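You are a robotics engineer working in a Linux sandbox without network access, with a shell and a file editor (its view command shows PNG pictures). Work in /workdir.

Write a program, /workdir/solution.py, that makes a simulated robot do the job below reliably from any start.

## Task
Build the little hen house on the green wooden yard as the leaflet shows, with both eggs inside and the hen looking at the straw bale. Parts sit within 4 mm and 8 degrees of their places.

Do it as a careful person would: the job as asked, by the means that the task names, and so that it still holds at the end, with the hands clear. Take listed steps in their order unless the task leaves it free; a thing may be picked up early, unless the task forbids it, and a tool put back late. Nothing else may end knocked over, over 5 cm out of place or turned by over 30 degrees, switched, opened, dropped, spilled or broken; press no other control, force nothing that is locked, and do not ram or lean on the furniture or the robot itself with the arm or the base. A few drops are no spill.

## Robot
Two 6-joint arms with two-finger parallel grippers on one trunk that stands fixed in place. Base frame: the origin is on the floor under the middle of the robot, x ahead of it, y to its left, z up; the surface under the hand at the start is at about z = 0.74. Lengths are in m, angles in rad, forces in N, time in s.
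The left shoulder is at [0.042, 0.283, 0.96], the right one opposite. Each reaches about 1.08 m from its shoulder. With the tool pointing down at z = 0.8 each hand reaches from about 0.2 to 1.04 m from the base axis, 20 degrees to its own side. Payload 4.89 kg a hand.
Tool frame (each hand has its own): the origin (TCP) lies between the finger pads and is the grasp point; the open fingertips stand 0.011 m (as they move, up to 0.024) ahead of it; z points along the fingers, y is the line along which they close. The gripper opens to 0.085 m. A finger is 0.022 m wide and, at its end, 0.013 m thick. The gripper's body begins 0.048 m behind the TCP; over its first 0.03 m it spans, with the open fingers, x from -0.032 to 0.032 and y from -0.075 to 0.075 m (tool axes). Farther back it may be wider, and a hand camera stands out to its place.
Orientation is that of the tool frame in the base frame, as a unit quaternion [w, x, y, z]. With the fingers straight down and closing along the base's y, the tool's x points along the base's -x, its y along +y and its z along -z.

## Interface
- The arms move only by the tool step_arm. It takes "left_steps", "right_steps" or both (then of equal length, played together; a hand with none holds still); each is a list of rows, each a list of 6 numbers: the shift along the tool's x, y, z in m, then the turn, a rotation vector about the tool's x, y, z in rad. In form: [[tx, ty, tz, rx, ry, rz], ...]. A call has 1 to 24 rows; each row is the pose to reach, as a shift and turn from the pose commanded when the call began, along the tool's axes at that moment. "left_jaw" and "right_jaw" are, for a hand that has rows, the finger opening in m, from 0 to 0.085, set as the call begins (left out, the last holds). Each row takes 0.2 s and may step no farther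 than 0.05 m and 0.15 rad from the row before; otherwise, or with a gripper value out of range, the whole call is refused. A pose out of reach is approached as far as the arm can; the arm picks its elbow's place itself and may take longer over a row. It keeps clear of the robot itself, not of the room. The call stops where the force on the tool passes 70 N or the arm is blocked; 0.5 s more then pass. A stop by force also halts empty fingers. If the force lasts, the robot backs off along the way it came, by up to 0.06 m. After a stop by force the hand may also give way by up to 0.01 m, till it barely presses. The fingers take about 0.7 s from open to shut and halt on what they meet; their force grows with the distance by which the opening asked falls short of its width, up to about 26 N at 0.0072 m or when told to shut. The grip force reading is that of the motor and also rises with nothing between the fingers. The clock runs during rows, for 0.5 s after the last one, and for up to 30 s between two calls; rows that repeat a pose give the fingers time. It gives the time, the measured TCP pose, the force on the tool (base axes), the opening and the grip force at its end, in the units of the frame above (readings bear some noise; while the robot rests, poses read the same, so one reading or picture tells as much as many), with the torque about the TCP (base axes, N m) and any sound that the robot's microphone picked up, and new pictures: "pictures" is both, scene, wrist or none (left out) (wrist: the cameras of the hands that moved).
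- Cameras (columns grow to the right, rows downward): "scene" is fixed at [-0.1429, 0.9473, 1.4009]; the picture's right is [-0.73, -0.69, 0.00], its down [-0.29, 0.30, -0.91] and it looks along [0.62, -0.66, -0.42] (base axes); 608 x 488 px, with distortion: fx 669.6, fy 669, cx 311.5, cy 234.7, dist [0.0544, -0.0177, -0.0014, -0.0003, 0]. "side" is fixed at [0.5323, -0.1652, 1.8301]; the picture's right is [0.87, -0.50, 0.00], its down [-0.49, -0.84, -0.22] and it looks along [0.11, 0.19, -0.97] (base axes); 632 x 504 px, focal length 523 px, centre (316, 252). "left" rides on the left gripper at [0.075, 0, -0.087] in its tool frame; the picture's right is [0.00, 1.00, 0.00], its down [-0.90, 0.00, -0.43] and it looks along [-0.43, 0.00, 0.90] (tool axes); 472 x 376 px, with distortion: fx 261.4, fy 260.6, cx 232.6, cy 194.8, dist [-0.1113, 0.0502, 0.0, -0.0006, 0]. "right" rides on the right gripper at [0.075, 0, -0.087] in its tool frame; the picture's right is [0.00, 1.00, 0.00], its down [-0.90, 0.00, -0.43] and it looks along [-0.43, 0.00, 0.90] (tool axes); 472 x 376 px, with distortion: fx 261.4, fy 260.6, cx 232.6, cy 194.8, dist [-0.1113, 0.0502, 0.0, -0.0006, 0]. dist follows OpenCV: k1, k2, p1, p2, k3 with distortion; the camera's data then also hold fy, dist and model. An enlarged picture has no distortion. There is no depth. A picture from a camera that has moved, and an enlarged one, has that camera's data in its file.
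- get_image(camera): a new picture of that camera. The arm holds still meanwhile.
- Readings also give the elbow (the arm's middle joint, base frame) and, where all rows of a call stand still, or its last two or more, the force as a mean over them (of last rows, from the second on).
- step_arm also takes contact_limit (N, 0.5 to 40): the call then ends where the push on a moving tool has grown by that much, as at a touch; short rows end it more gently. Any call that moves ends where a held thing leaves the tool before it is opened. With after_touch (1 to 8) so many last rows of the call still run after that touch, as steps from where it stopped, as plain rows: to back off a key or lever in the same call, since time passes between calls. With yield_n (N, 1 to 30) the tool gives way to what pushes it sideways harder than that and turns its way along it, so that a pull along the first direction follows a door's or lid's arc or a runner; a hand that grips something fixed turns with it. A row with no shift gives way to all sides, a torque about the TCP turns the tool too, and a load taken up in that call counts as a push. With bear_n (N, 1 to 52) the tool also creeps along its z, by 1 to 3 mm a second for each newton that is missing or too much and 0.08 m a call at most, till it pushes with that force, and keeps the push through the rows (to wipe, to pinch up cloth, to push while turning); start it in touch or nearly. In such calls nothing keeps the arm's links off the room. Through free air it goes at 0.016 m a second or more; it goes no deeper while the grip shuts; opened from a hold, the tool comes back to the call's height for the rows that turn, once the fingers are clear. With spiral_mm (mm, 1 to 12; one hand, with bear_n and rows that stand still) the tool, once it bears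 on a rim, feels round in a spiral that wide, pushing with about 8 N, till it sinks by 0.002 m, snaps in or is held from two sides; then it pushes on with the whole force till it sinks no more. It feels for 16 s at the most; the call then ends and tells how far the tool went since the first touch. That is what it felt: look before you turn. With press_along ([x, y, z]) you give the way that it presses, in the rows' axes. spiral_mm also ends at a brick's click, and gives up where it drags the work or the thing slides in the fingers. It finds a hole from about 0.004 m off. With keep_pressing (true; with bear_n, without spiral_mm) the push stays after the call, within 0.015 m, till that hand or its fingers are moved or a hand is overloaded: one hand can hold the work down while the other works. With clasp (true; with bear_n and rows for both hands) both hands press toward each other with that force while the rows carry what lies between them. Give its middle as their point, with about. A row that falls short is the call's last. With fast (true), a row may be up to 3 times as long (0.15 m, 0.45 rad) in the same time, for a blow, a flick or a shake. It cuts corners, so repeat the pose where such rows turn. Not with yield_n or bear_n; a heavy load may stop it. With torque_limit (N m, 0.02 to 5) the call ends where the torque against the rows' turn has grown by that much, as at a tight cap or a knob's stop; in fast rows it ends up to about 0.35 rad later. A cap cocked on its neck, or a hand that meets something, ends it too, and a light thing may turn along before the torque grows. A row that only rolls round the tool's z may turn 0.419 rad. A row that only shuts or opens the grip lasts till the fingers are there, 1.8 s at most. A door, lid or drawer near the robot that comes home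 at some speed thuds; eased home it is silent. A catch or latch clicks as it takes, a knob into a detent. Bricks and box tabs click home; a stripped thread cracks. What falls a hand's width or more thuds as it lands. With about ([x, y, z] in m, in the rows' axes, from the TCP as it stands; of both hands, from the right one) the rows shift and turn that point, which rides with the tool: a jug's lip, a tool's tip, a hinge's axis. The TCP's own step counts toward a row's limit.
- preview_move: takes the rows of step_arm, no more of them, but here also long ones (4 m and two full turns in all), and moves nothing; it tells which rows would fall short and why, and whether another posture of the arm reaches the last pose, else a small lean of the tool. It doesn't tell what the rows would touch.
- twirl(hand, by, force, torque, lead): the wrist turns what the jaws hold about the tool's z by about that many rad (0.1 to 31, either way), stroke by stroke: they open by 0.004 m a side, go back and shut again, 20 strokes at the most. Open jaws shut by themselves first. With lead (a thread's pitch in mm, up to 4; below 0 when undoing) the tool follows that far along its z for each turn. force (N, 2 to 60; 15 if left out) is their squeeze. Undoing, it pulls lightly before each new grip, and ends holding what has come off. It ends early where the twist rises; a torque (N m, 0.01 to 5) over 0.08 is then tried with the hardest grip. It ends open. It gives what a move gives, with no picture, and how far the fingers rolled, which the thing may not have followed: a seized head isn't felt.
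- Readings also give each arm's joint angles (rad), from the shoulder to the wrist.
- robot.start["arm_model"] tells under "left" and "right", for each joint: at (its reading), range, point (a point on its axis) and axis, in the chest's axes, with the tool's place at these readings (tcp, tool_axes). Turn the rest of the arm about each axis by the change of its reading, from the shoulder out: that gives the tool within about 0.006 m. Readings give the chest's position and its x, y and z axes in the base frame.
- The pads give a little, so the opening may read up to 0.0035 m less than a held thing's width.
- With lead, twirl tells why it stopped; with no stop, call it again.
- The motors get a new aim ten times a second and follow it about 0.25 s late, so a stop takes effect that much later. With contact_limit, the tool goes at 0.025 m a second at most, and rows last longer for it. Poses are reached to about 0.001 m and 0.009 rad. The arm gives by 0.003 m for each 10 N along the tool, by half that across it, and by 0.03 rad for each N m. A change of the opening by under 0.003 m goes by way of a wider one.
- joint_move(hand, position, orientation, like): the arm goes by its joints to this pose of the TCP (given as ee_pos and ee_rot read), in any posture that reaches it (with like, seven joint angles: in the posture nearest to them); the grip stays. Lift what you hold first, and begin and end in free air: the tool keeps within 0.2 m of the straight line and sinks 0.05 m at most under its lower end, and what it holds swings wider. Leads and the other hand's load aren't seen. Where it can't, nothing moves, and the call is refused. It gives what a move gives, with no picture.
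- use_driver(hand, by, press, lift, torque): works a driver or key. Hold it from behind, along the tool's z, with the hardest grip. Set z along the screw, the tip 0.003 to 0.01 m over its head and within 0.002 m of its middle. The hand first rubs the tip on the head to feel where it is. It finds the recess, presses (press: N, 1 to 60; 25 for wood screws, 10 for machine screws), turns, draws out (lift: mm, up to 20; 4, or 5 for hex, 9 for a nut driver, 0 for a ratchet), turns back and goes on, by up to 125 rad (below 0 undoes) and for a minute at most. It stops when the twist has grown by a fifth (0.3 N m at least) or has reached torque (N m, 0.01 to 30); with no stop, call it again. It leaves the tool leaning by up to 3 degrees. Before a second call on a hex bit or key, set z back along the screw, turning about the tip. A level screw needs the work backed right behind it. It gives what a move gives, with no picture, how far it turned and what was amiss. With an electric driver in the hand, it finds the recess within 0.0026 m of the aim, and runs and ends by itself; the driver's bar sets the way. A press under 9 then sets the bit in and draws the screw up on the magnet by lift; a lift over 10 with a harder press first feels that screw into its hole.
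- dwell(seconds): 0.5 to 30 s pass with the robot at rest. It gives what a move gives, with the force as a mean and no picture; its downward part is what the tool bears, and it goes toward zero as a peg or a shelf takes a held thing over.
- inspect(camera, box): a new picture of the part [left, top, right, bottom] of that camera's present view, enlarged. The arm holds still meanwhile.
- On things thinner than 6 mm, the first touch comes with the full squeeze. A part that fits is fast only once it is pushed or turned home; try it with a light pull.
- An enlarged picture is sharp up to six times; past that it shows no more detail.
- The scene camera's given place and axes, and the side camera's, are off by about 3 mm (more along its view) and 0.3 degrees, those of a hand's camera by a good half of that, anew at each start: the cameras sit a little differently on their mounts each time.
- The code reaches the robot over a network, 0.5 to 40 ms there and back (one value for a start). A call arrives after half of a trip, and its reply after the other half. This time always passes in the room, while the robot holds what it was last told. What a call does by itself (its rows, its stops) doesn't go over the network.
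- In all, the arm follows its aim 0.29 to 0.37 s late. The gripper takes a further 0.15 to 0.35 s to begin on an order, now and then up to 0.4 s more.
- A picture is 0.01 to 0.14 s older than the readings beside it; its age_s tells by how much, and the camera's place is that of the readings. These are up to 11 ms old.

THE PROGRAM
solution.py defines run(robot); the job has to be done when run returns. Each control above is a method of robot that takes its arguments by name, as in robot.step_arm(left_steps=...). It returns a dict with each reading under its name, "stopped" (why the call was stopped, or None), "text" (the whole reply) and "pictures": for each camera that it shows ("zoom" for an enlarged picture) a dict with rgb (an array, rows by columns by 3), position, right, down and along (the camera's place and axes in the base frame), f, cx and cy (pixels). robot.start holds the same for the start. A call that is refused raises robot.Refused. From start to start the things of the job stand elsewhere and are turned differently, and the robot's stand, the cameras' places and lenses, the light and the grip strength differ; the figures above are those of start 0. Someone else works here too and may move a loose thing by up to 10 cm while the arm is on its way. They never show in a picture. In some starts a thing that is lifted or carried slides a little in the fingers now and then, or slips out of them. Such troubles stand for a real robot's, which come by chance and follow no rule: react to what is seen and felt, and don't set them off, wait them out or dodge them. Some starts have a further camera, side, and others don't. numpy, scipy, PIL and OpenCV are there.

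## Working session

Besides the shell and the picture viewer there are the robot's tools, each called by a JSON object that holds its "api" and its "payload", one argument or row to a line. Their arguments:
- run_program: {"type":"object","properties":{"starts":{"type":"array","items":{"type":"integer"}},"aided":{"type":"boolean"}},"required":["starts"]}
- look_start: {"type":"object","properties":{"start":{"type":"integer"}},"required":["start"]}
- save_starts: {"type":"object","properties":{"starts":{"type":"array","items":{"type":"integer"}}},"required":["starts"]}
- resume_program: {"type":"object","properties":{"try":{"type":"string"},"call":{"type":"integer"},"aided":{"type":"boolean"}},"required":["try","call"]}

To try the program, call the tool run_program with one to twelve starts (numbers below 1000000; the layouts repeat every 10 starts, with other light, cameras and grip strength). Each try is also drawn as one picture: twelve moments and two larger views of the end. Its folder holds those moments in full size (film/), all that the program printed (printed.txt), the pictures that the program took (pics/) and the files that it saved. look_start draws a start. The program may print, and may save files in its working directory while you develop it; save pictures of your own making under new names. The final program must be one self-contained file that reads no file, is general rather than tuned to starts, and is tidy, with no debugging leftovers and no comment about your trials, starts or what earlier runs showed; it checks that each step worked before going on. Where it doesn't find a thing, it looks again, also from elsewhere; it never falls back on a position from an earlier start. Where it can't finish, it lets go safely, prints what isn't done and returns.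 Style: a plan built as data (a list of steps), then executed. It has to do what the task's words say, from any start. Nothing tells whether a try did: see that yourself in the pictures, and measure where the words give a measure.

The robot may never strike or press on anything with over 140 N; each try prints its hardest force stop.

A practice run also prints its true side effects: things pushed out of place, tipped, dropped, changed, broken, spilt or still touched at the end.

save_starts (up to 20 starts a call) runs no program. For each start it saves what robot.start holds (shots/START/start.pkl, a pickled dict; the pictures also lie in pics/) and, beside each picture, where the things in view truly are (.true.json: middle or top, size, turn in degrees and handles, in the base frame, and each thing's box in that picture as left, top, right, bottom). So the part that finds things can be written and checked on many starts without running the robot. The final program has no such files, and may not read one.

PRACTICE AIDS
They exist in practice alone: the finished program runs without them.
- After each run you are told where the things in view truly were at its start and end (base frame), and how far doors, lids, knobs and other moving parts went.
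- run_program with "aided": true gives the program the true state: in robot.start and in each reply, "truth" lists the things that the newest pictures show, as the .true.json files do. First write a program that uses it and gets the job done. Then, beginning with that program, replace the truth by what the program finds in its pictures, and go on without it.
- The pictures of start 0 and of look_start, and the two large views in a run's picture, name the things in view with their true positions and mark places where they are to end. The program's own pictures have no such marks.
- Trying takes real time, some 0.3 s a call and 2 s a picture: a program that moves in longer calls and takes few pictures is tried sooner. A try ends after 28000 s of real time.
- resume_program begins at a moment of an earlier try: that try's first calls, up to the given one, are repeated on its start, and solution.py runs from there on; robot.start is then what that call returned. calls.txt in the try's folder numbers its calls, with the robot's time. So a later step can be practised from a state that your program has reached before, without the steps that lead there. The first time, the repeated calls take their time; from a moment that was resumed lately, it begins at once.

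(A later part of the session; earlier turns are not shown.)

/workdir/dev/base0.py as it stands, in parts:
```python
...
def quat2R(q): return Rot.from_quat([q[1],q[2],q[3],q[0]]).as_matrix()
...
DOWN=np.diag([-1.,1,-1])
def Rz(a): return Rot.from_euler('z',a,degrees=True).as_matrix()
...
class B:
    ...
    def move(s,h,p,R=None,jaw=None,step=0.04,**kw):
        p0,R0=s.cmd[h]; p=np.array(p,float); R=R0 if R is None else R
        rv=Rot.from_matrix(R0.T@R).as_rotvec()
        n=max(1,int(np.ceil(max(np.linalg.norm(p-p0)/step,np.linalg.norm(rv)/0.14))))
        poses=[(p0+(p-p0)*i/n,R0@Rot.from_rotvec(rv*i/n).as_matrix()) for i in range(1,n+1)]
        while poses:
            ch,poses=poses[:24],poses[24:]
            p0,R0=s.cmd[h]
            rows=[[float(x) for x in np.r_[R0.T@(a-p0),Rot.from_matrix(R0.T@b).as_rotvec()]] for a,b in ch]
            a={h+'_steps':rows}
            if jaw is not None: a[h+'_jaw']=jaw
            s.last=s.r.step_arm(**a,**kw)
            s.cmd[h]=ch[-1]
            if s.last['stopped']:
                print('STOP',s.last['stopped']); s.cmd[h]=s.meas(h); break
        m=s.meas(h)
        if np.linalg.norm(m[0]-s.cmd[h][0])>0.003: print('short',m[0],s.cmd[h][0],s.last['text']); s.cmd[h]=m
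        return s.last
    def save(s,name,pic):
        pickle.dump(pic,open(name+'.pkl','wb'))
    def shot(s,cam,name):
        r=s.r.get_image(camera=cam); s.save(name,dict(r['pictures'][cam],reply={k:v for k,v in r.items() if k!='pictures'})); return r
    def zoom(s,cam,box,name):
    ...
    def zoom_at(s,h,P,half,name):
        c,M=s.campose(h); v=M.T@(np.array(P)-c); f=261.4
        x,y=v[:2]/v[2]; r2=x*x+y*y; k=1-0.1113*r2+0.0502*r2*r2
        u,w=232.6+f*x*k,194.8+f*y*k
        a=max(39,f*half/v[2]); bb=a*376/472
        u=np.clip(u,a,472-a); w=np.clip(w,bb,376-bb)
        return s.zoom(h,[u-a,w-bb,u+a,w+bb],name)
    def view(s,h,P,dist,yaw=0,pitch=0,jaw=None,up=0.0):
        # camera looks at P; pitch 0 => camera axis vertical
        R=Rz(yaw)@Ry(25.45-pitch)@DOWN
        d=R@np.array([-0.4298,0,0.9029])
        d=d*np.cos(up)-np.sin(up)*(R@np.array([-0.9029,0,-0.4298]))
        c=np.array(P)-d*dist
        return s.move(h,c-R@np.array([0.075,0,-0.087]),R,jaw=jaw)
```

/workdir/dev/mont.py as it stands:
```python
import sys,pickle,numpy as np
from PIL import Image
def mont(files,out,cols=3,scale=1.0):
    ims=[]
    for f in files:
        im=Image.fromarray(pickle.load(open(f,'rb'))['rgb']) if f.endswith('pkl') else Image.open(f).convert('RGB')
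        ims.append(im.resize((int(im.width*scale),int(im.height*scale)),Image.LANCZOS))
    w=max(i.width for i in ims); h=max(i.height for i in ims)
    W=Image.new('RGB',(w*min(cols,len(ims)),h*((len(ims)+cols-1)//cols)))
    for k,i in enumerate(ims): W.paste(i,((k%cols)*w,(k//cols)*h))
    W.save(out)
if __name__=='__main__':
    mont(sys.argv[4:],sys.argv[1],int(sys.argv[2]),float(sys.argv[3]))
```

{"api": "run_program", "payload": {
  "starts": [0],
  "aided": true
}}

```text
start 0: the program ran to its end; ended at 45 s after 52 calls; force stops 0; side effects: none; picture: runs/004_start0/film.png
truly, at the start (base frame, m): grooved post middle [0.61, 0.202, 0.805], turned -90.0 degrees; grooved post middle [0.685, 0.202, 0.805], turned -90.0 degrees; grooved post middle [0.76, 0.202, 0.805], turned -90.0 degrees; grooved post middle [0.835, 0.202, 0.805], turned -90.0 degrees; plain wall middle [0.808, -0.235, 0.791], turned 0.0 degrees; window wall middle [0.808, -0.279, 0.791], turned 0.0 degrees; doorway wall middle [0.808, -0.323, 0.791], turned 0.0 degrees; window wall middle [0.808, -0.367, 0.791], turned 0.0 degrees; ceiling frame middle [0.669, 0.388, 0.753], turned 20.0 degrees; roof gable middle [0.808, -0.145, 0.786], turned 0.0 degrees; roof gable middle [0.808, -0.189, 0.786], turned 0.0 degrees; hen house roof middle [0.849, 0.422, 0.786], turned 92.0 degrees; weather vane middle [0.584, -0.122, 0.756], turned -77.0 degrees; nesting block middle [0.874, -0.067, 0.758], turned 94.0 degrees; wooden egg middle [0.68, -0.265, 0.776], turned -90.0 degrees; wooden egg middle [0.608, -0.265, 0.776], turned -90.0 degrees
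truly, at the end (base frame, m): grooved post middle [0.61, 0.202, 0.805], turned -90.0 degrees; grooved post middle [0.685, 0.202, 0.805], turned -90.0 degrees; grooved post middle [0.76, 0.202, 0.805], turned -90.0 degrees; grooved post middle [0.835, 0.202, 0.805], turned -90.0 degrees; plain wall middle [0.808, -0.235, 0.791], turned 0.0 degrees; window wall middle [0.808, -0.279, 0.791], turned 0.0 degrees; doorway wall middle [0.808, -0.323, 0.791], turned 0.0 degrees; window wall middle [0.808, -0.367, 0.791], turned 0.0 degrees; ceiling frame middle [0.669, 0.388, 0.753], turned 20.0 degrees; roof gable middle [0.808, -0.145, 0.786], turned 0.0 degrees; roof gable middle [0.808, -0.189, 0.786], turned 0.0 degrees; hen house roof middle [0.849, 0.422, 0.786], turned 92.0 degrees; weather vane middle [0.584, -0.122, 0.756], turned -77.0 degrees; nesting block middle [0.874, -0.067, 0.758], turned 94.0 degrees; wooden egg middle [0.68, -0.265, 0.776], turned -90.0 degrees; wooden egg middle [0.608, -0.265, 0.776], turned -90.0 degrees
981, -0.001]
right_ft_force: [0.0, 0.1, -0.1]
right_ft_torque: [-0.02, 0.01, 0.02]
right_width: 0.0852
right_grip_force: 0.1
right_joint angles: [0.044, 1.148, 0.0, 0.185, 0.944, 1.557, 0.037]
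right_elbow: [0.4477, -0.3968, 1.1364]
right hand out of reach, approached as far as the arm can: row 4 (row 4: the arm is stretched; short by 0.017 m and 0.052 rad)
right joints allow a turn about the tool's z of: [2.967, -2.967]
chest position: [-0.0, -0.0, 0.96]
chest axes: [[1.0, 0.0, -0.0001], [0.0, 1.0, 0.0001], [0.0001, -0.0001, 1.0]]
short [ 0.8342 -0.0905  0.9946] [ 0.90431324 -0.067       0.88720795] clock: 30.2
left_ee_pos: [0.5498, 0.4998, 1.0497]
left_ee_rot: [0.0, 0.0, 1.0, 0.0]
left_ft_force: [0.0, -0.8, 0.5]
left_ft_torque: [-0.02, 0.02, 0.01]
left_width: 0.0852
left_grip_force: 0.0
left_joint angles: [-0.435, -0.007, 0.0, 1.819, 1.812, 1.571, -0.435]
left_elbow: [0.0612, 0.4101, 1.385]
right_ee_pos: [0.8342, -0.0905, 0.9946]
right_ee_rot: [-0.071, 0.002, 0.997, -0.001]
right_ft_force: [-0.9, 0.4, 0.4]
right_ft_torque: [0.0, 0.01, 0.01]
right_width: 0.0852
right_grip_force: 0.0
right_joint angles: [0.234, 1.183, 0.0, 0.056, 1.1, 1.539, 0.237]
right_elbow: [0.4392, -0.324, 1.1207]
right hand out of reach, approached as far as the arm can: row 2 (row 2: joint 3 at its end (1 is at the shoulder); short by 0.014 m and 0.035 rad)
right joints allow a turn about the tool's z of: [2.793, -3.142]
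chest position: [-0.0, 0.0001, 0.96]
chest axes: [[1.0, 0.0, -0.0001], [0.0, 1.0, 0.0], [0.0001, 0.0, 1.0]]
short [0.8369 0.4149 0.9435] [0.87931038 0.422      0.9592073 ] clock: 36.9
left_ee_pos: [0.8369, 0.4149, 0.9435]
left_ee_rot: [-0.219, 0.0, 0.976, 0.001]
left_ft_force: [-0.4, 0.7, -0.8]
left_ft_torque: [0.0, 0.0, 0.0]
left_width: 0.0852
left_grip_force: 0.0
left_joint angles: [-0.147, 1.255, 0.0, 0.026, 0.843, 1.634, -0.133]
left_elbow: [0.4612, 0.47, 1.0946]
left hand out of reach, approached as far as the arm can: row 4 (row 4: joint 3 at its end (1 is at the shoulder); short by 0.007 m and 0.0 rad)
right_ee_pos: [0.6004, -0.2992, 1.052]
right_ee_rot: [-0.002, -0.001, 1.0, 0.0]
right_ft_force: [-0.1, -1.0, 0.0]
right_ft_torque: [0.02, 0.02, 0.0]
right_width: 0.0852
right_grip_force: 0.0
right_joint angles: [-0.024, 0.133, 0.0, 1.662, 1.789, 1.571, -0.026]
right_elbow: [0.121, -0.4144, 1.384]
left joints allow a turn about the tool's z of: [2.793, -3.142]
chest position: [-0.0001, 0.0001, 0.96]
chest axes: [[1.0, 0.0, 0.0], [0.0, 1.0, 0.0], [0.0, 0.0, 1.0]]
```

```bash
cd /workdir/runs/004_start0; python3 - <<'EOF'
import pickle,numpy as np,cv2
from PIL import Image
W=np.zeros((800,1500,3),np.uint8)
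F=1200
for k in range(8):
    p=pickle.load(open('l%02d.pkl'%k,'rb'))
    s=F/p['f']; M=np.array([[s,0,760-s*p['cx']],[0,s,930-s*p['cy']]])
    im=cv2.warpAffine(p['rgb'],M,(1500,800),flags=cv2.INTER_CUBIC); m=cv2.warpAffine(np.ones((376,472),np.uint8),M,(1500,800))
    m=cv2.erode(m,np.ones((5,5)))
    W[m>0]=im[m>0]
Image.fromarray(W[::-1,::-1]).save('../../v/m.png')
EOF
python3 ../../dev/mont.py ../../v/m2.png 4 1 yardz.pkl yard0.pkl yard1.pkl yard3.pkl vane0.pkl vane1.pkl bale0.pkl bale1.pkl hen0.pkl hen1.pkl egg1.pkl tray.pkl;  python3 ../../dev/mont.py ../../v/m3.png 4 1 rack0.pkl gable1.pkl nest0.pkl frame0.pkl roof0.pkl roof1.pkl post0.pkl post1.pkl
```

```text
(no output)
```

View /workdir/v/m.png

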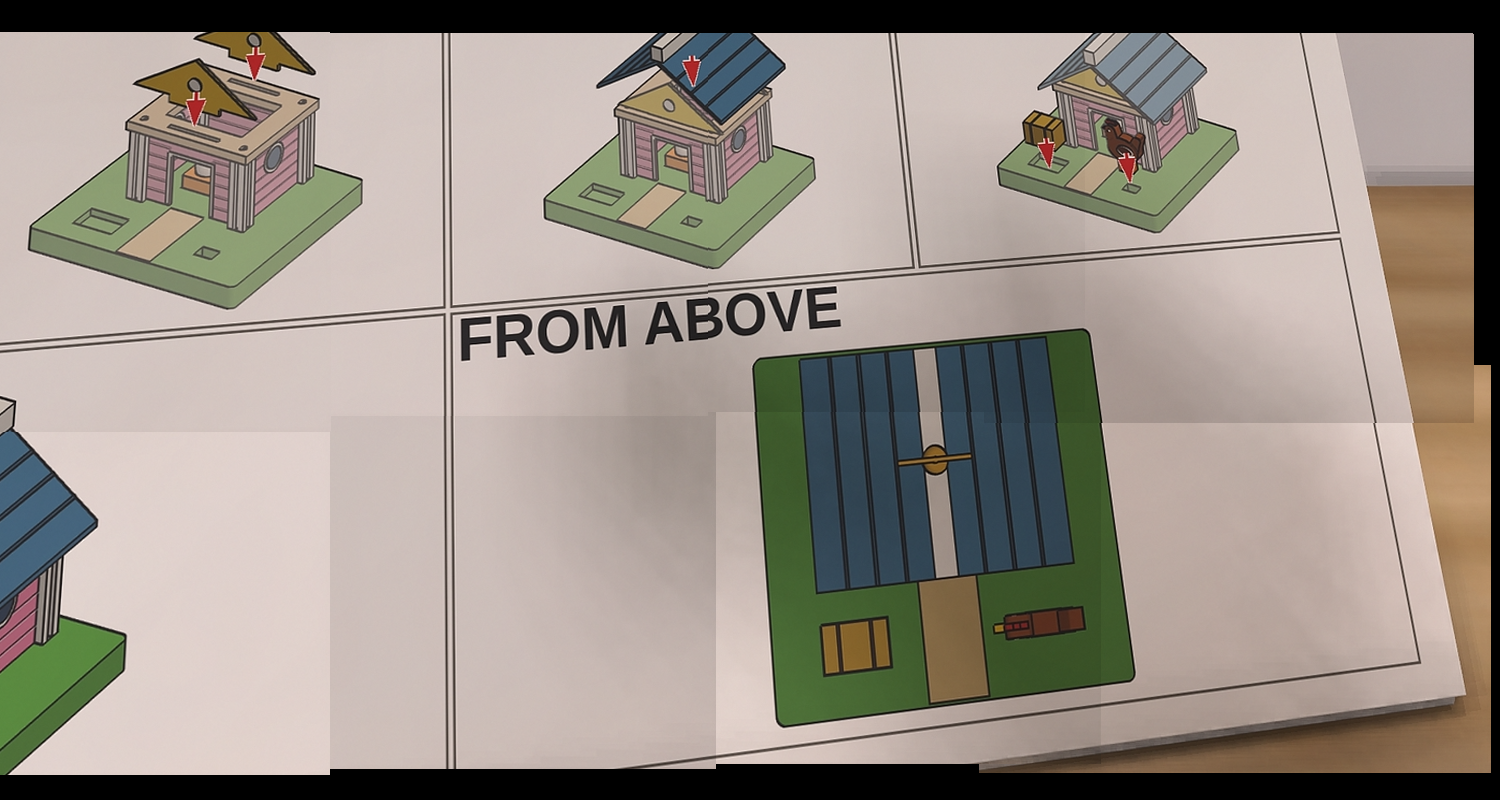

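View /workdir/v/m2.png

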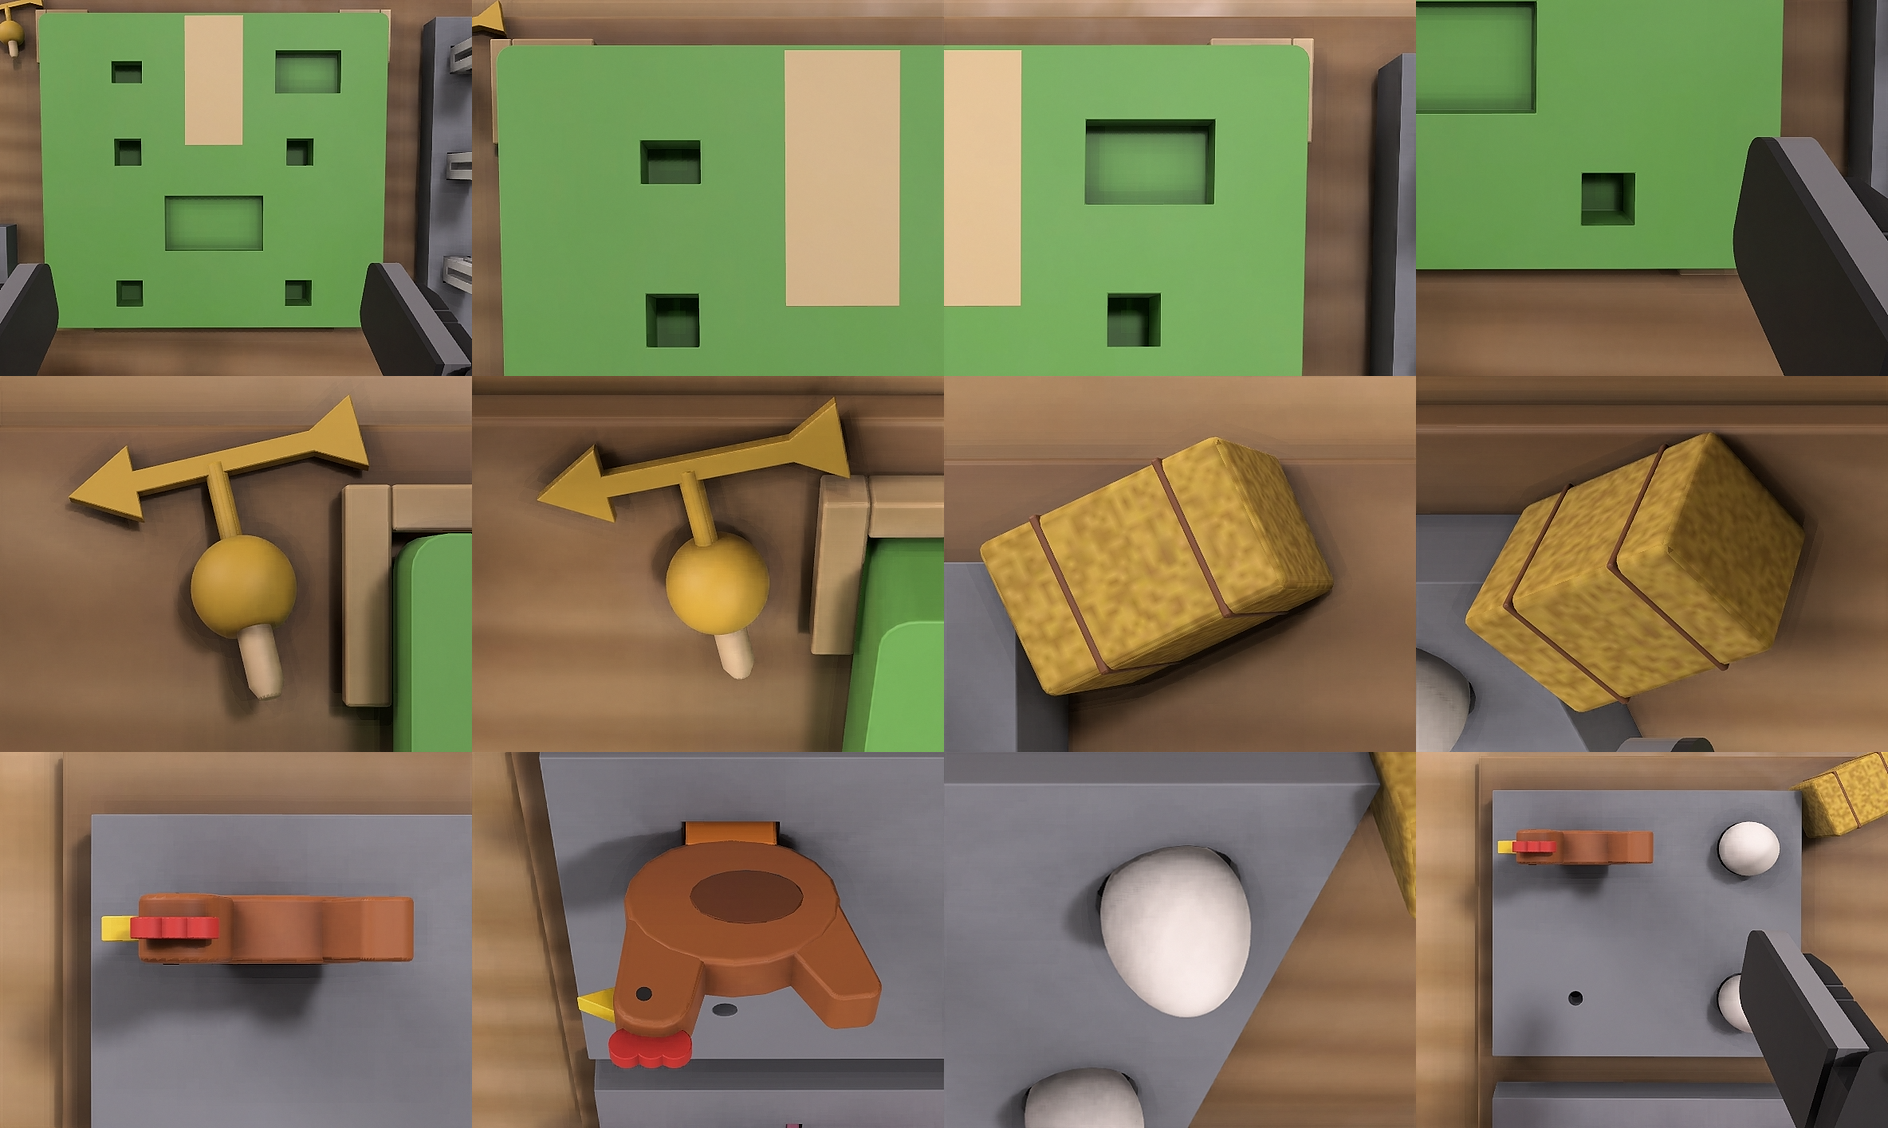

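View /workdir/v/m3.png

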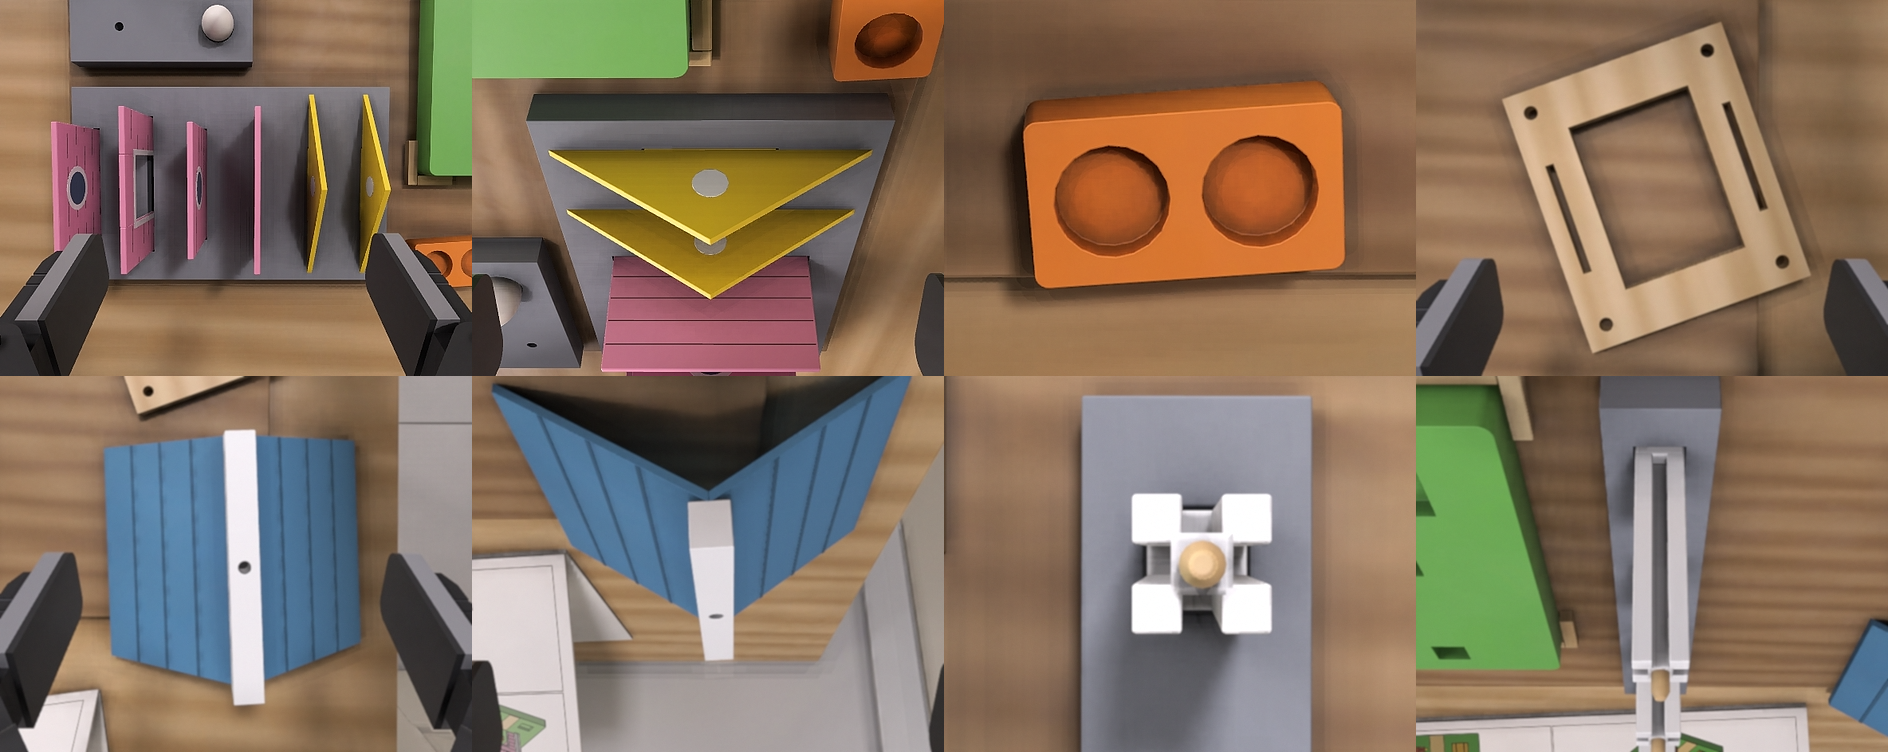

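```bash
cd /workdir
python3 - <<'EOF'
import pickle,numpy as np,glob,sys
sys.path.insert(0,'dev')
from base0 import *
np.set_printoptions(precision=5,suppress=True,linewidth=200)
M0=np.array([[0,-0.9029,-0.4298],[1,0,0],[0,-0.4298,0.9029]])
def rel(p,r,h):
    t=np.array(r[h+'_ee_pos']);R=quat2R(r[h+'_ee_rot'])
    C=np.c_[p['right'],p['down'],p['along']]
    Rt=C@M0.T
    return Rt.T@(p['position']-t)*1000, Rot.from_matrix(R.T@Rt).as_rotvec()*1000
for n in 'a yard yardz yard0 vane0 vane1 hen1 rack0 gable1 nest0'.split():
    p=pickle.load(open(f'runs/004_start0/{n}.pkl','rb')); print(n,*rel(p,p['reply'],'right'),p['f'],p['cx'],p['cy'])
for n in 'frame0 roof0 roof1 post0 post1'.split():
    p=pickle.load(open(f'runs/004_start0/{n}.pkl','rb')); print(n,*rel(p,p['reply'],'left'))
for s in range(8):
    d=pickle.load(open(f'shots/{s}/start.pkl','rb'))
    for h in('left','right'):
        p=d['pictures'][h];print(s,h,*rel(p,d,h),p['f'],p['fy'],p['cx'],p['cy'],p['dist'],p['rgb'].shape)
print(pickle.load(open(f'runs/004_start0/vane0.pkl','rb'))['reply'].keys())
EOF
```

```text
Traceback (most recent call last):
  File "<stdin>", line 12, in <module>
  File "<stdin>", line 7, in rel
KeyError: 'right_ee_pos'
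```

```bash
cd /workdir; python3 - <<'EOF'
import pickle,numpy as np,glob,sys
sys.path.insert(0,'dev')
from base0 import *
np.set_printoptions(precision=3,suppress=True,linewidth=200)
M0=np.array([[0,-0.9029,-0.4298],[1,0,0],[0,-0.4298,0.9029]])
def rel(p,r,h):
    t=np.array(r[h+'_ee_pos']);R=quat2R(r[h+'_ee_rot'])
    C=np.c_[p['right'],p['down'],p['along']]
    Rt=C@M0.T
    return Rt.T@(p['position']-t)*1000, Rot.from_matrix(R.T@Rt).as_rotvec()*1000
for s in range(8):
    d=pickle.load(open(f'shots/{s}/start.pkl','rb'))
    for h in('left','right'):
        p=d['pictures'][h];print(s,h,*rel(p,d,h),p['f'],p['fy'],p['cx'],p['cy'],p['dist'],p['rgb'].shape)
print(pickle.load(open(f'runs/004_start0/vane0.pkl','rb'))['reply'].keys())
print(pickle.load(open(f'runs/004_start0/a.pkl','rb'))['reply'].keys())
for n in 'yard yardz yard0 yard1'.split():
    p=pickle.load(open(f'runs/004_start0/{n}.pkl','rb')); print(p['position'].tolist(),p['along'].tolist(),p['right'].tolist(),p['f'],p['cx'],p['cy'])
EOF
```

```text
0 left [ 74.712   0.177 -86.79 ] [-0.804  0.133 -0.132] 261.4 260.6 232.6 194.8 [-0.111  0.05   0.    -0.001  0.   ] (376, 472, 3)
0 right [ 75.497   0.095 -88.396] [-0.899  0.    -0.203] 261.4 260.6 232.6 194.8 [-0.111  0.05   0.    -0.001  0.   ] (376, 472, 3)
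1 left [ 75.018   0.191 -86.462] [-0.489 -0.894  0.735] 261.4 260.6 232.6 194.8 [-0.111  0.05   0.    -0.001  0.   ] (376, 472, 3)
1 right [ 74.551  -0.285 -88.64 ] [-1.077 -0.537  1.075] 261.4 260.6 232.6 194.8 [-0.111  0.05   0.    -0.001  0.   ] (376, 472, 3)
2 left [ 74.973  -0.369 -86.523] [ 0.625 -0.314 -1.115] 261.4 260.6 232.6 194.8 [-0.111  0.05   0.    -0.001  0.   ] (376, 472, 3)
2 right [ 74.872   0.617 -88.123] [ 0.417 -0.314 -0.69 ] 261.4 260.6 232.6 194.8 [-0.111  0.05   0.    -0.001  0.   ] (376, 472, 3)
3 left [ 75.189  -0.059 -87.1  ] [-0.108 -1.298  0.921] 261.4 260.6 232.6 194.8 [-0.111  0.05   0.    -0.001  0.   ] (376, 472, 3)
3 right [ 74.392  -0.257 -88.288] [-0.203 -1.208  0.949] 261.4 260.6 232.6 194.8 [-0.111  0.05   0.    -0.001  0.   ] (376, 472, 3)
4 left [ 74.543   0.088 -87.06 ] [ 0.398 -0.718 -0.333] 261.4 260.6 232.6 194.8 [-0.111  0.05   0.    -0.001  0.   ] (376, 472, 3)
4 right [ 75.747  -0.079 -88.651] [ 0.091 -0.628 -0.402] 261.4 260.6 232.6 194.8 [-0.111  0.05   0.    -0.001  0.   ] (376, 472, 3)
5 left [ 74.653   0.225 -86.84 ] [ 1.25  -0.537 -0.463] 261.4 260.6 232.6 194.8 [-0.111  0.05   0.    -0.001  0.   ] (376, 472, 3)
5 right [ 75.652  -0.025 -88.74 ] [ 1.509 -0.537 -0.132] 261.4 260.6 232.6 194.8 [-0.111  0.05   0.    -0.001  0.   ] (376, 472, 3)
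6 left [ 74.933  -0.131 -87.056] [ 2.233 -0.761 -0.802] 261.4 260.6 232.6 194.8 [-0.111  0.05   0.    -0.001  0.   ] (376, 472, 3)
6 right [ 75.467  -0.406 -88.233] [ 1.788 -0.404 -0.703] 261.4 260.6 232.6 194.8 [-0.111  0.05   0.    -0.001  0.   ] (376, 472, 3)
7 left [ 75.193   0.453 -86.689] [ 0.016 -1.208  1.27 ] 261.4 260.6 232.6 194.8 [-0.111  0.05   0.    -0.001  0.   ] (376, 472, 3)
7 right [ 75.012  -0.62  -88.573] [-0.43  -0.985 -0.631] 261.4 260.6 232.6 194.8 [-0.111  0.05   0.    -0.001  0.   ] (376, 472, 3)
dict_keys(['stopped', 'text', '4.94 times; it has an f, cx and cy of its own', 'truth'])
dict_keys(['stopped', 'text', 'taken', 'truth'])
[0.6879, 0.0203, 1.0817] [0.0622, 0.0039, -0.998] [-0.0009, 1.0, 0.0038] 261.4 232.6 194.8
[0.6879, 0.0203, 1.0816] [0.0619, 0.0038, -0.998] [-0.0009, 1.0, 0.0038] 437.2 208.6 200.3
[0.6879, 0.0203, 1.0816] [0.0618, 0.0038, -0.9981] [-0.0009, 1.0, 0.0038] 863.5 360.1 415.3
[0.6879, 0.0203, 1.0816] [0.0617, 0.0038, -0.9981] [-0.0009, 1.0, 0.0037] 863.5 9.5 415.3
```

```bash
cd /workdir; sed -i "s/reply={k:v for k,v in r.items() if k!='pictures'}/reply={k:v for k,v in s.last.items() if k!='pictures'},cmd=dict(s.cmd)/" dev/base0.py; sed -i "s/print('short',m\[0\],s.cmd\[h\]\[0\],s.last\['text'\])/print('short',m[0],s.cmd[h][0])/" dev/base0.py; cat dev/base0.py > solution.py; cat >> solution.py <<'EOF'
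def run(robot):
    b=B(robot)
    b.move('left',[0.45,0.5,1.05])
    P=[0.70,0.04,0.77]
    k=0
    for h in ('right','left'):
        for yaw,pitch,d in [(0,20,0.3),(0,45,0.3),(45,25,0.27),(90,25,0.33),(90,45,0.28),(140,25,0.3),(60,25,0.3),(-45,25,0.3),(-90,25,0.3),(-140,30,0.28),(-60,25,0.22),(0,25,0.4)]:
            if h=='left': yaw=-yaw
            b.view(h,P,d,yaw=yaw,pitch=pitch,up=0.15)
            b.last=robot.dwell(seconds=0.5)
            b.zoom_at(h,P,0.15,'%s%02d'%(h,k)); k+=1
        if h=='right':
            log=[]
            p,R=b.cmd[h]
            for i in range(16):
                p=p+np.array([0.0003,0,0]) if i<8 else p+np.array([-0.0003,0,-0.0003])
                r=b.move(h,p,R,pictures='wrist')
                log.append((p,r['right_ee_pos'],r['right_ee_rot'],r['right_joint angles'],{a:v for a,v in r['pictures']['right'].items() if a!='rgb'},r['right_ft_force']))
            pickle.dump(log,open('log.pkl','wb'))
            b.move('right',[0.55,-0.25,1.0],DOWN)
    # gripper
    b.move('left',[0.55,0.3,1.05],DOWN)
    G=np.array([0.6,-0.1,0.95])
    b.view('left',G+[0,0,0.06],0.36,yaw=-90,pitch=88)
    for yaw in (0,90):
      for jaw in (0.085,0.004):
        b.move('right',G,Rz(yaw)@DOWN,jaw=jaw); b.last=robot.dwell(seconds=1.5)
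        b.zoom_at('left',G+[0,0,0.06],0.14,'grip%d_%d'%(yaw,jaw*1000))
      b.shot('left','gripw%d'%yaw)
      b.shot('right','own%d'%yaw)
EOF
```

```text
(no output)
```

{"api": "run_program", "payload": {
  "starts": [10],
  "aided": true
}}

```text
start 10: the program ran to its end; ended at 121 s after 108 calls; force stops 0; side effects: none; picture: runs/005_start10/film.png
truly, at the start (base frame, m): grooved post middle [0.61, 0.202, 0.805], turned -90.0 degrees; grooved post middle [0.685, 0.202, 0.805], turned -90.0 degrees; grooved post middle [0.76, 0.202, 0.805], turned -90.0 degrees; grooved post middle [0.835, 0.202, 0.805], turned -90.0 degrees; plain wall middle [0.808, -0.235, 0.791], turned 0.0 degrees; window wall middle [0.808, -0.279, 0.791], turned 0.0 degrees; doorway wall middle [0.808, -0.323, 0.791], turned 0.0 degrees; window wall middle [0.808, -0.367, 0.791], turned 0.0 degrees; ceiling frame middle [0.669, 0.388, 0.753], turned 20.0 degrees; roof gable middle [0.808, -0.145, 0.786], turned 0.0 degrees; roof gable middle [0.808, -0.189, 0.786], turned 0.0 degrees; hen house roof middle [0.849, 0.422, 0.786], turned 92.0 degrees; weather vane middle [0.584, -0.122, 0.756], turned -77.0 degrees; nesting block middle [0.874, -0.067, 0.758], turned 94.0 degrees; wooden egg middle [0.68, -0.265, 0.776], turned -90.0 degrees; wooden egg middle [0.608, -0.265, 0.776], turned -90.0 degrees
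truly, at the end (base frame, m): grooved post middle [0.61, 0.202, 0.805], turned -90.0 degrees; grooved post middle [0.685, 0.202, 0.805], turned -90.0 degrees; grooved post middle [0.76, 0.202, 0.805], turned -90.0 degrees; grooved post middle [0.835, 0.202, 0.805], turned -90.0 degrees; plain wall middle [0.808, -0.235, 0.791], turned 0.0 degrees; window wall middle [0.808, -0.279, 0.791], turned 0.0 degrees; doorway wall middle [0.808, -0.323, 0.791], turned 0.0 degrees; window wall middle [0.808, -0.367, 0.791], turned 0.0 degrees; ceiling frame middle [0.669, 0.388, 0.753], turned 20.0 degrees; roof gable middle [0.808, -0.145, 0.786], turned 0.0 degrees; roof gable middle [0.808, -0.189, 0.786], turned 0.0 degrees; hen house roof middle [0.849, 0.422, 0.786], turned 92.0 degrees; weather vane middle [0.584, -0.122, 0.756], turned -77.0 degrees; nesting block middle [0.874, -0.067, 0.758], turned 94.0 degrees; wooden egg middle [0.68, -0.265, 0.776], turned -90.0 degrees; wooden egg middle [0.608, -0.265, 0.776], turned -90.0 degrees
short [0.7102 0.041  0.9718] [0.7070451  0.04       0.97033347]
short [0.6965 0.1067 0.9361] [0.7        0.10640832 0.93844594]
short [0.5501 0.2957 1.0512] [0.55 0.3  1.05]
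```

```bash
cd /workdir; python3 - <<'EOF'
import pickle,numpy as np,glob,sys
sys.path.insert(0,'dev')
from base0 import *
np.set_printoptions(precision=2,suppress=True,linewidth=200)
M0=np.array([[0,-0.9029,-0.4298],[1,0,0],[0,-0.4298,0.9029]])
def rel(p,r,h):
    t=np.array(r[h+'_ee_pos']);R=quat2R(r[h+'_ee_rot'])
    C=np.c_[p['right'],p['down'],p['along']]
    Rt=C@M0.T
    tc=p['position']-Rt@np.array([0.075,0,-0.087])
    c=p['cmd'][h]
    return Rt.T@(p['position']-t)*1000, Rot.from_matrix(R.T@Rt).as_rotvec()*1000, (t-c[0])*1000,(tc-c[0])*1000,Rot.from_matrix(Rt@c[1].T).as_rotvec()*1000
for k in range(24):
    h='right' if k<12 else 'left'
    p=pickle.load(open(f'runs/005_start10/{h}{k:02d}.pkl','rb'))
    print(k,*rel(p,p['reply'],h))
log=pickle.load(open('runs/005_start10/log.pkl','rb'))
for p,e,q,j,c,f in log:
    print((p-log[0][0])*1000,(np.array(e)-log[0][1])*1000,(c['position']-log[0][4]['position'])*1000,(c['along']-log[0][4]['along'])*1000,q,j,f)
EOF
cd runs/005_start10;python3 ../../dev/mont.py ../../v/m.png 4 1 grip0_85.pkl grip0_4.pkl grip90_85.pkl grip90_4.pkl gripw0.pkl gripw90.pkl own0.pkl right03.pkl
```

```text
0 [ 74.68  -0.28 -88.41] [ 0.14 -1.39 -0.74] [-0.05  0.4   1.97] [0.41 0.12 3.34] [-2.16  1.51 -1.15]
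1 [ 74.12   0.07 -88.27] [-0.68 -0.48  0.63] [ 1.48 -1.5   0.86] [ 1.88 -1.43  2.35] [-1.12  3.21 -0.7 ]
2 [ 74.29  -0.65 -88.91] [-0.06 -0.49  1.58] [-0.81  0.39 -0.31] [0.16 0.45 1.61] [-2.68 -0.78 -2.92]
3 [ 75.08  -0.81 -88.61] [-0.42 -0.54  2.07] [-0.8   0.82 -0.46] [-0.01  0.75  1.15] [ 1.32 -3.85 -4.88]
4 [ 74.49  -0.76 -88.62] [-0.57  0.28 -0.61] [-0.3   1.91 -0.05] [0.45 1.85 1.66] [ 0.89 -1.54  3.31]
5 [ 75.4   -0.42 -88.72] [-0.6  -1.22  0.37] [-1.1   0.91 -0.19] [-0.52  1.    1.54] [-1.12  1.19 -0.13]
6 [ 74.76  -0.67 -88.52] [-0.57 -0.34  1.85] [ 0.42  0.44 -0.19] [1.14 0.33 1.33] [-0.81 -1.4   2.64]
7 [ 74.56   0.63 -88.84] [1.12 0.2  0.19] [ 0.18  1.02 -0.79] [0.96 1.16 1.05] [-3.15  2.77 -0.66]
8 [ 75.06   0.74 -88.62] [-1.47 -0.67  1.66] [-0.4   0.06 -0.19] [0.35 0.12 1.44] [-1.46  2.77  1.17]
9 [ 75.08   0.27 -88.69] [0.15 0.32 0.78] [ 0.76 -0.21 -0.49] [ 1.09 -0.27  1.18] [-0.17 -0.91  4.12]
10 [ 74.88   0.39 -88.44] [ 0.85  0.3  -0.24] [0.32 0.53 0.25] [0.73 0.62 1.69] [ 2.22  0.9  -4.25]
11 [ 74.43   0.33 -88.51] [ 0.61 -0.7   0.69] [ 0.99 -0.5  -1.01] [ 1.58 -0.18  0.5 ] [ 1.38  1.45 -2.69]
12 [ 75.58  -0.14 -86.56] [-0.39 -0.54  1.03] [ 0.4  0.1 -0.8] [-0.22 -0.04 -1.19] [-1.71 -2.54 -0.96]
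13 [ 76.05   0.11 -86.92] [-0.48 -0.02 -0.41] [-1.92  1.2  -0.14] [-2.89  1.32 -0.57] [ 1.   -2.59 -3.4 ]
14 [ 75.1   -0.44 -86.67] [ 1.02 -1.73  0.36] [-2.91  0.71 -0.51] [-3.31  0.48 -0.82] [-0.42 -4.65 -0.86]
15 [ 74.73  -0.61 -86.67] [ 0.3  -1.45 -0.37] [-1.3   0.38 -1.06] [-1.9   0.12 -1.39] [ 0.6  -6.74 -5.31]
16 [ 75.16  -0.34 -86.68] [ 0.32 -0.96  0.27] [ 0.  -0.3  0. ] [-0.34 -0.25 -0.35] [-0.95  0.22 -0.36]
17 [ 74.71  -0.4  -86.55] [0.22 0.03 1.2 ] [ 0.1  -0.71  0.91] [-0.38 -0.59  0.47] [-0.43  5.62  3.01]
18 [ 75.31  -0.51 -86.75] [-1.11  0.62  0.68] [ 1.42 -1.34  1.31] [ 0.81 -1.32  1.09] [ 0.02  1.36 -0.7 ]
19 [ 75.46   0.38 -86.71] [-1.49  0.88  0.31] [ 1.48 -1.32  0.61] [ 0.88 -1.37  0.35] [1.08 2.75 2.01]
20 [ 75.01   0.26 -86.7 ] [ 1.38 -0.39  0.15] [-0.2  -1.56  0.61] [-0.46 -1.56  0.31] [-0.24  4.27 -0.16]
21 [ 74.65   0.42 -86.81] [ 0.11  0.76 -0.64] [ 0.76 -1.79  1.61] [ 0.21 -1.89  1.45] [1.57 2.21 0.21]
22 [ 75.19   0.57 -86.82] [ 0.65 -1.24  0.41] [ 0.42 -0.83  0.85] [-0.17 -0.72  0.68] [ 0.09 -0.17  4.09]
23 [ 75.3   -0.19 -86.57] [-0.87  0.93  0.46] [ 0.19 -2.2   0.49] [-0.12 -2.39  0.08] [ 2.89 -0.92  3.52]
[0. 0. 0.] [0. 0. 0.] [0. 0. 0.] [0. 0. 0.] [-0.005, 0.001, 1.0, 0.001] [0.473, 0.644, 0.0, 0.904, 1.541, 1.566, 0.475] [-0.7, 0.1, 0.4]
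[0.3 0.  0. ] [0. 0. 0.] [0. 0. 0.] [-0.1  0.  -0.1] [-0.005, 0.001, 1.0, 0.001] [0.473, 0.644, 0.0, 0.904, 1.541, 1.566, 0.475] [0.0, -0.2, -1.1]
[0.6 0.  0. ] [0.  1.  0.8] [-0.2  0.6  1. ] [ 0.  -0.1 -0.1] [-0.005, 0.001, 1.0, 0.0] [0.473, 0.648, 0.0, 0.899, 1.538, 1.566, 0.475] [0.9, 0.1, -0.3]
[0.9 0.  0. ] [0.  0.  0.8] [-0.2 -0.4  1. ] [-0.1 -0.3 -0.1] [-0.005, 0.001, 1.0, 0.001] [0.473, 0.644, 0.0, 0.902, 1.539, 1.566, 0.475] [0.0, -0.1, 0.1]
[1.2 0.  0. ] [1.3 1.2 0.9] [1.  0.8 1.1] [-0.1 -0.1 -0.1] [-0.005, 0.001, 1.0, 0.001] [0.473, 0.649, 0.0, 0.894, 1.536, 1.566, 0.475] [0.3, 0.4, -1.0]
[1.5 0.  0. ] [-0.1  0.3  2. ] [ 0.  -0.1  2. ] [0.1 0.  0. ] [-0.005, 0.001, 1.0, 0.001] [0.473, 0.646, 0.0, 0.899, 1.536, 1.566, 0.475] [-0.5, 1.1, 0.1]
[1.8 0.  0. ] [0.  0.3 0.8] [ 0.  -0.2  1.1] [-0.2  0.1 -0.1] [-0.005, 0.001, 1.0, 0.001] [0.473, 0.646, 0.0, 0.901, 1.538, 1.566, 0.475] [0.1, 0.0, -1.0]
[2.1 0.  0. ] [1.3 1.1 0.8] [1.1 0.7 1. ] [-0.3  0.  -0.2] [-0.005, 0.001, 1.0, 0.001] [0.473, 0.649, 0.0, 0.894, 1.536, 1.566, 0.475] [0.0, -0.2, 0.6]
[ 1.8  0.  -0.3] [-0.1  0.4  1. ] [-0.1 -0.3  1.1] [ 0.  -0.2  0. ] [-0.005, 0.001, 1.0, 0.001] [0.473, 0.646, 0.0, 0.902, 1.539, 1.566, 0.475] [0.0, 0.7, -0.1]
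[ 1.5  0.  -0.6] [-0.1  0.4  0.9] [-0.1 -0.3  1.1] [-0.1 -0.3 -0.1] [-0.005, 0.001, 1.0, 0.001] [0.473, 0.646, 0.0, 0.901, 1.539, 1.566, 0.475] [0.5, 0.0, 0.5]
[ 1.2  0.  -0.9] [1.2 0.2 0.9] [ 1.  -0.3  0.9] [-0.1 -0.2  0. ] [-0.005, 0.001, 1.0, 0.001] [0.471, 0.648, 0.0, 0.897, 1.538, 1.566, 0.473] [-0.3, 0.8, 0.1]
[ 0.9  0.  -1.2] [-0.1  0.2 -0.3] [-0.2  0.   0. ] [ 0.2 -0.1  0. ] [-0.005, 0.001, 1.0, 0.001] [0.473, 0.646, 0.0, 0.904, 1.541, 1.566, 0.475] [-1.0, 0.2, -0.1]
[ 0.6  0.  -1.5] [ 0.   0.1 -0.3] [-0.1  0.  -0.1] [ 0.  -0.2 -0.1] [-0.005, 0.001, 1.0, 0.001] [0.473, 0.646, 0.0, 0.904, 1.541, 1.566, 0.475] [0.1, 0.1, 0.0]
[ 0.3  0.  -1.8] [ 0.   0.1 -0.3] [-0.1  0.  -0.1] [ 0.  -0.1 -0.1] [-0.005, 0.001, 1.0, 0.001] [0.473, 0.646, 0.0, 0.904, 1.541, 1.566, 0.475] [0.0, -0.3, 0.6]
[ 0.   0.  -2.1] [-0.1  0.4 -1.1] [ 0.1 -0.1 -1.1] [ 0.2 -0.1  0.1] [-0.005, 0.001, 1.0, 0.001] [0.473, 0.646, 0.0, 0.908, 1.545, 1.566, 0.475] [0.3, 0.1, -0.6]
[-0.3  0.  -2.4] [-1.   1.5 -1.4] [-1.1  1.  -0.9] [0.2 0.1 0.1] [-0.005, 0.001, 1.0, 0.001] [0.475, 0.644, 0.0, 0.908, 1.545, 1.566, 0.476] [-1.0, -0.3, -0.5]
```

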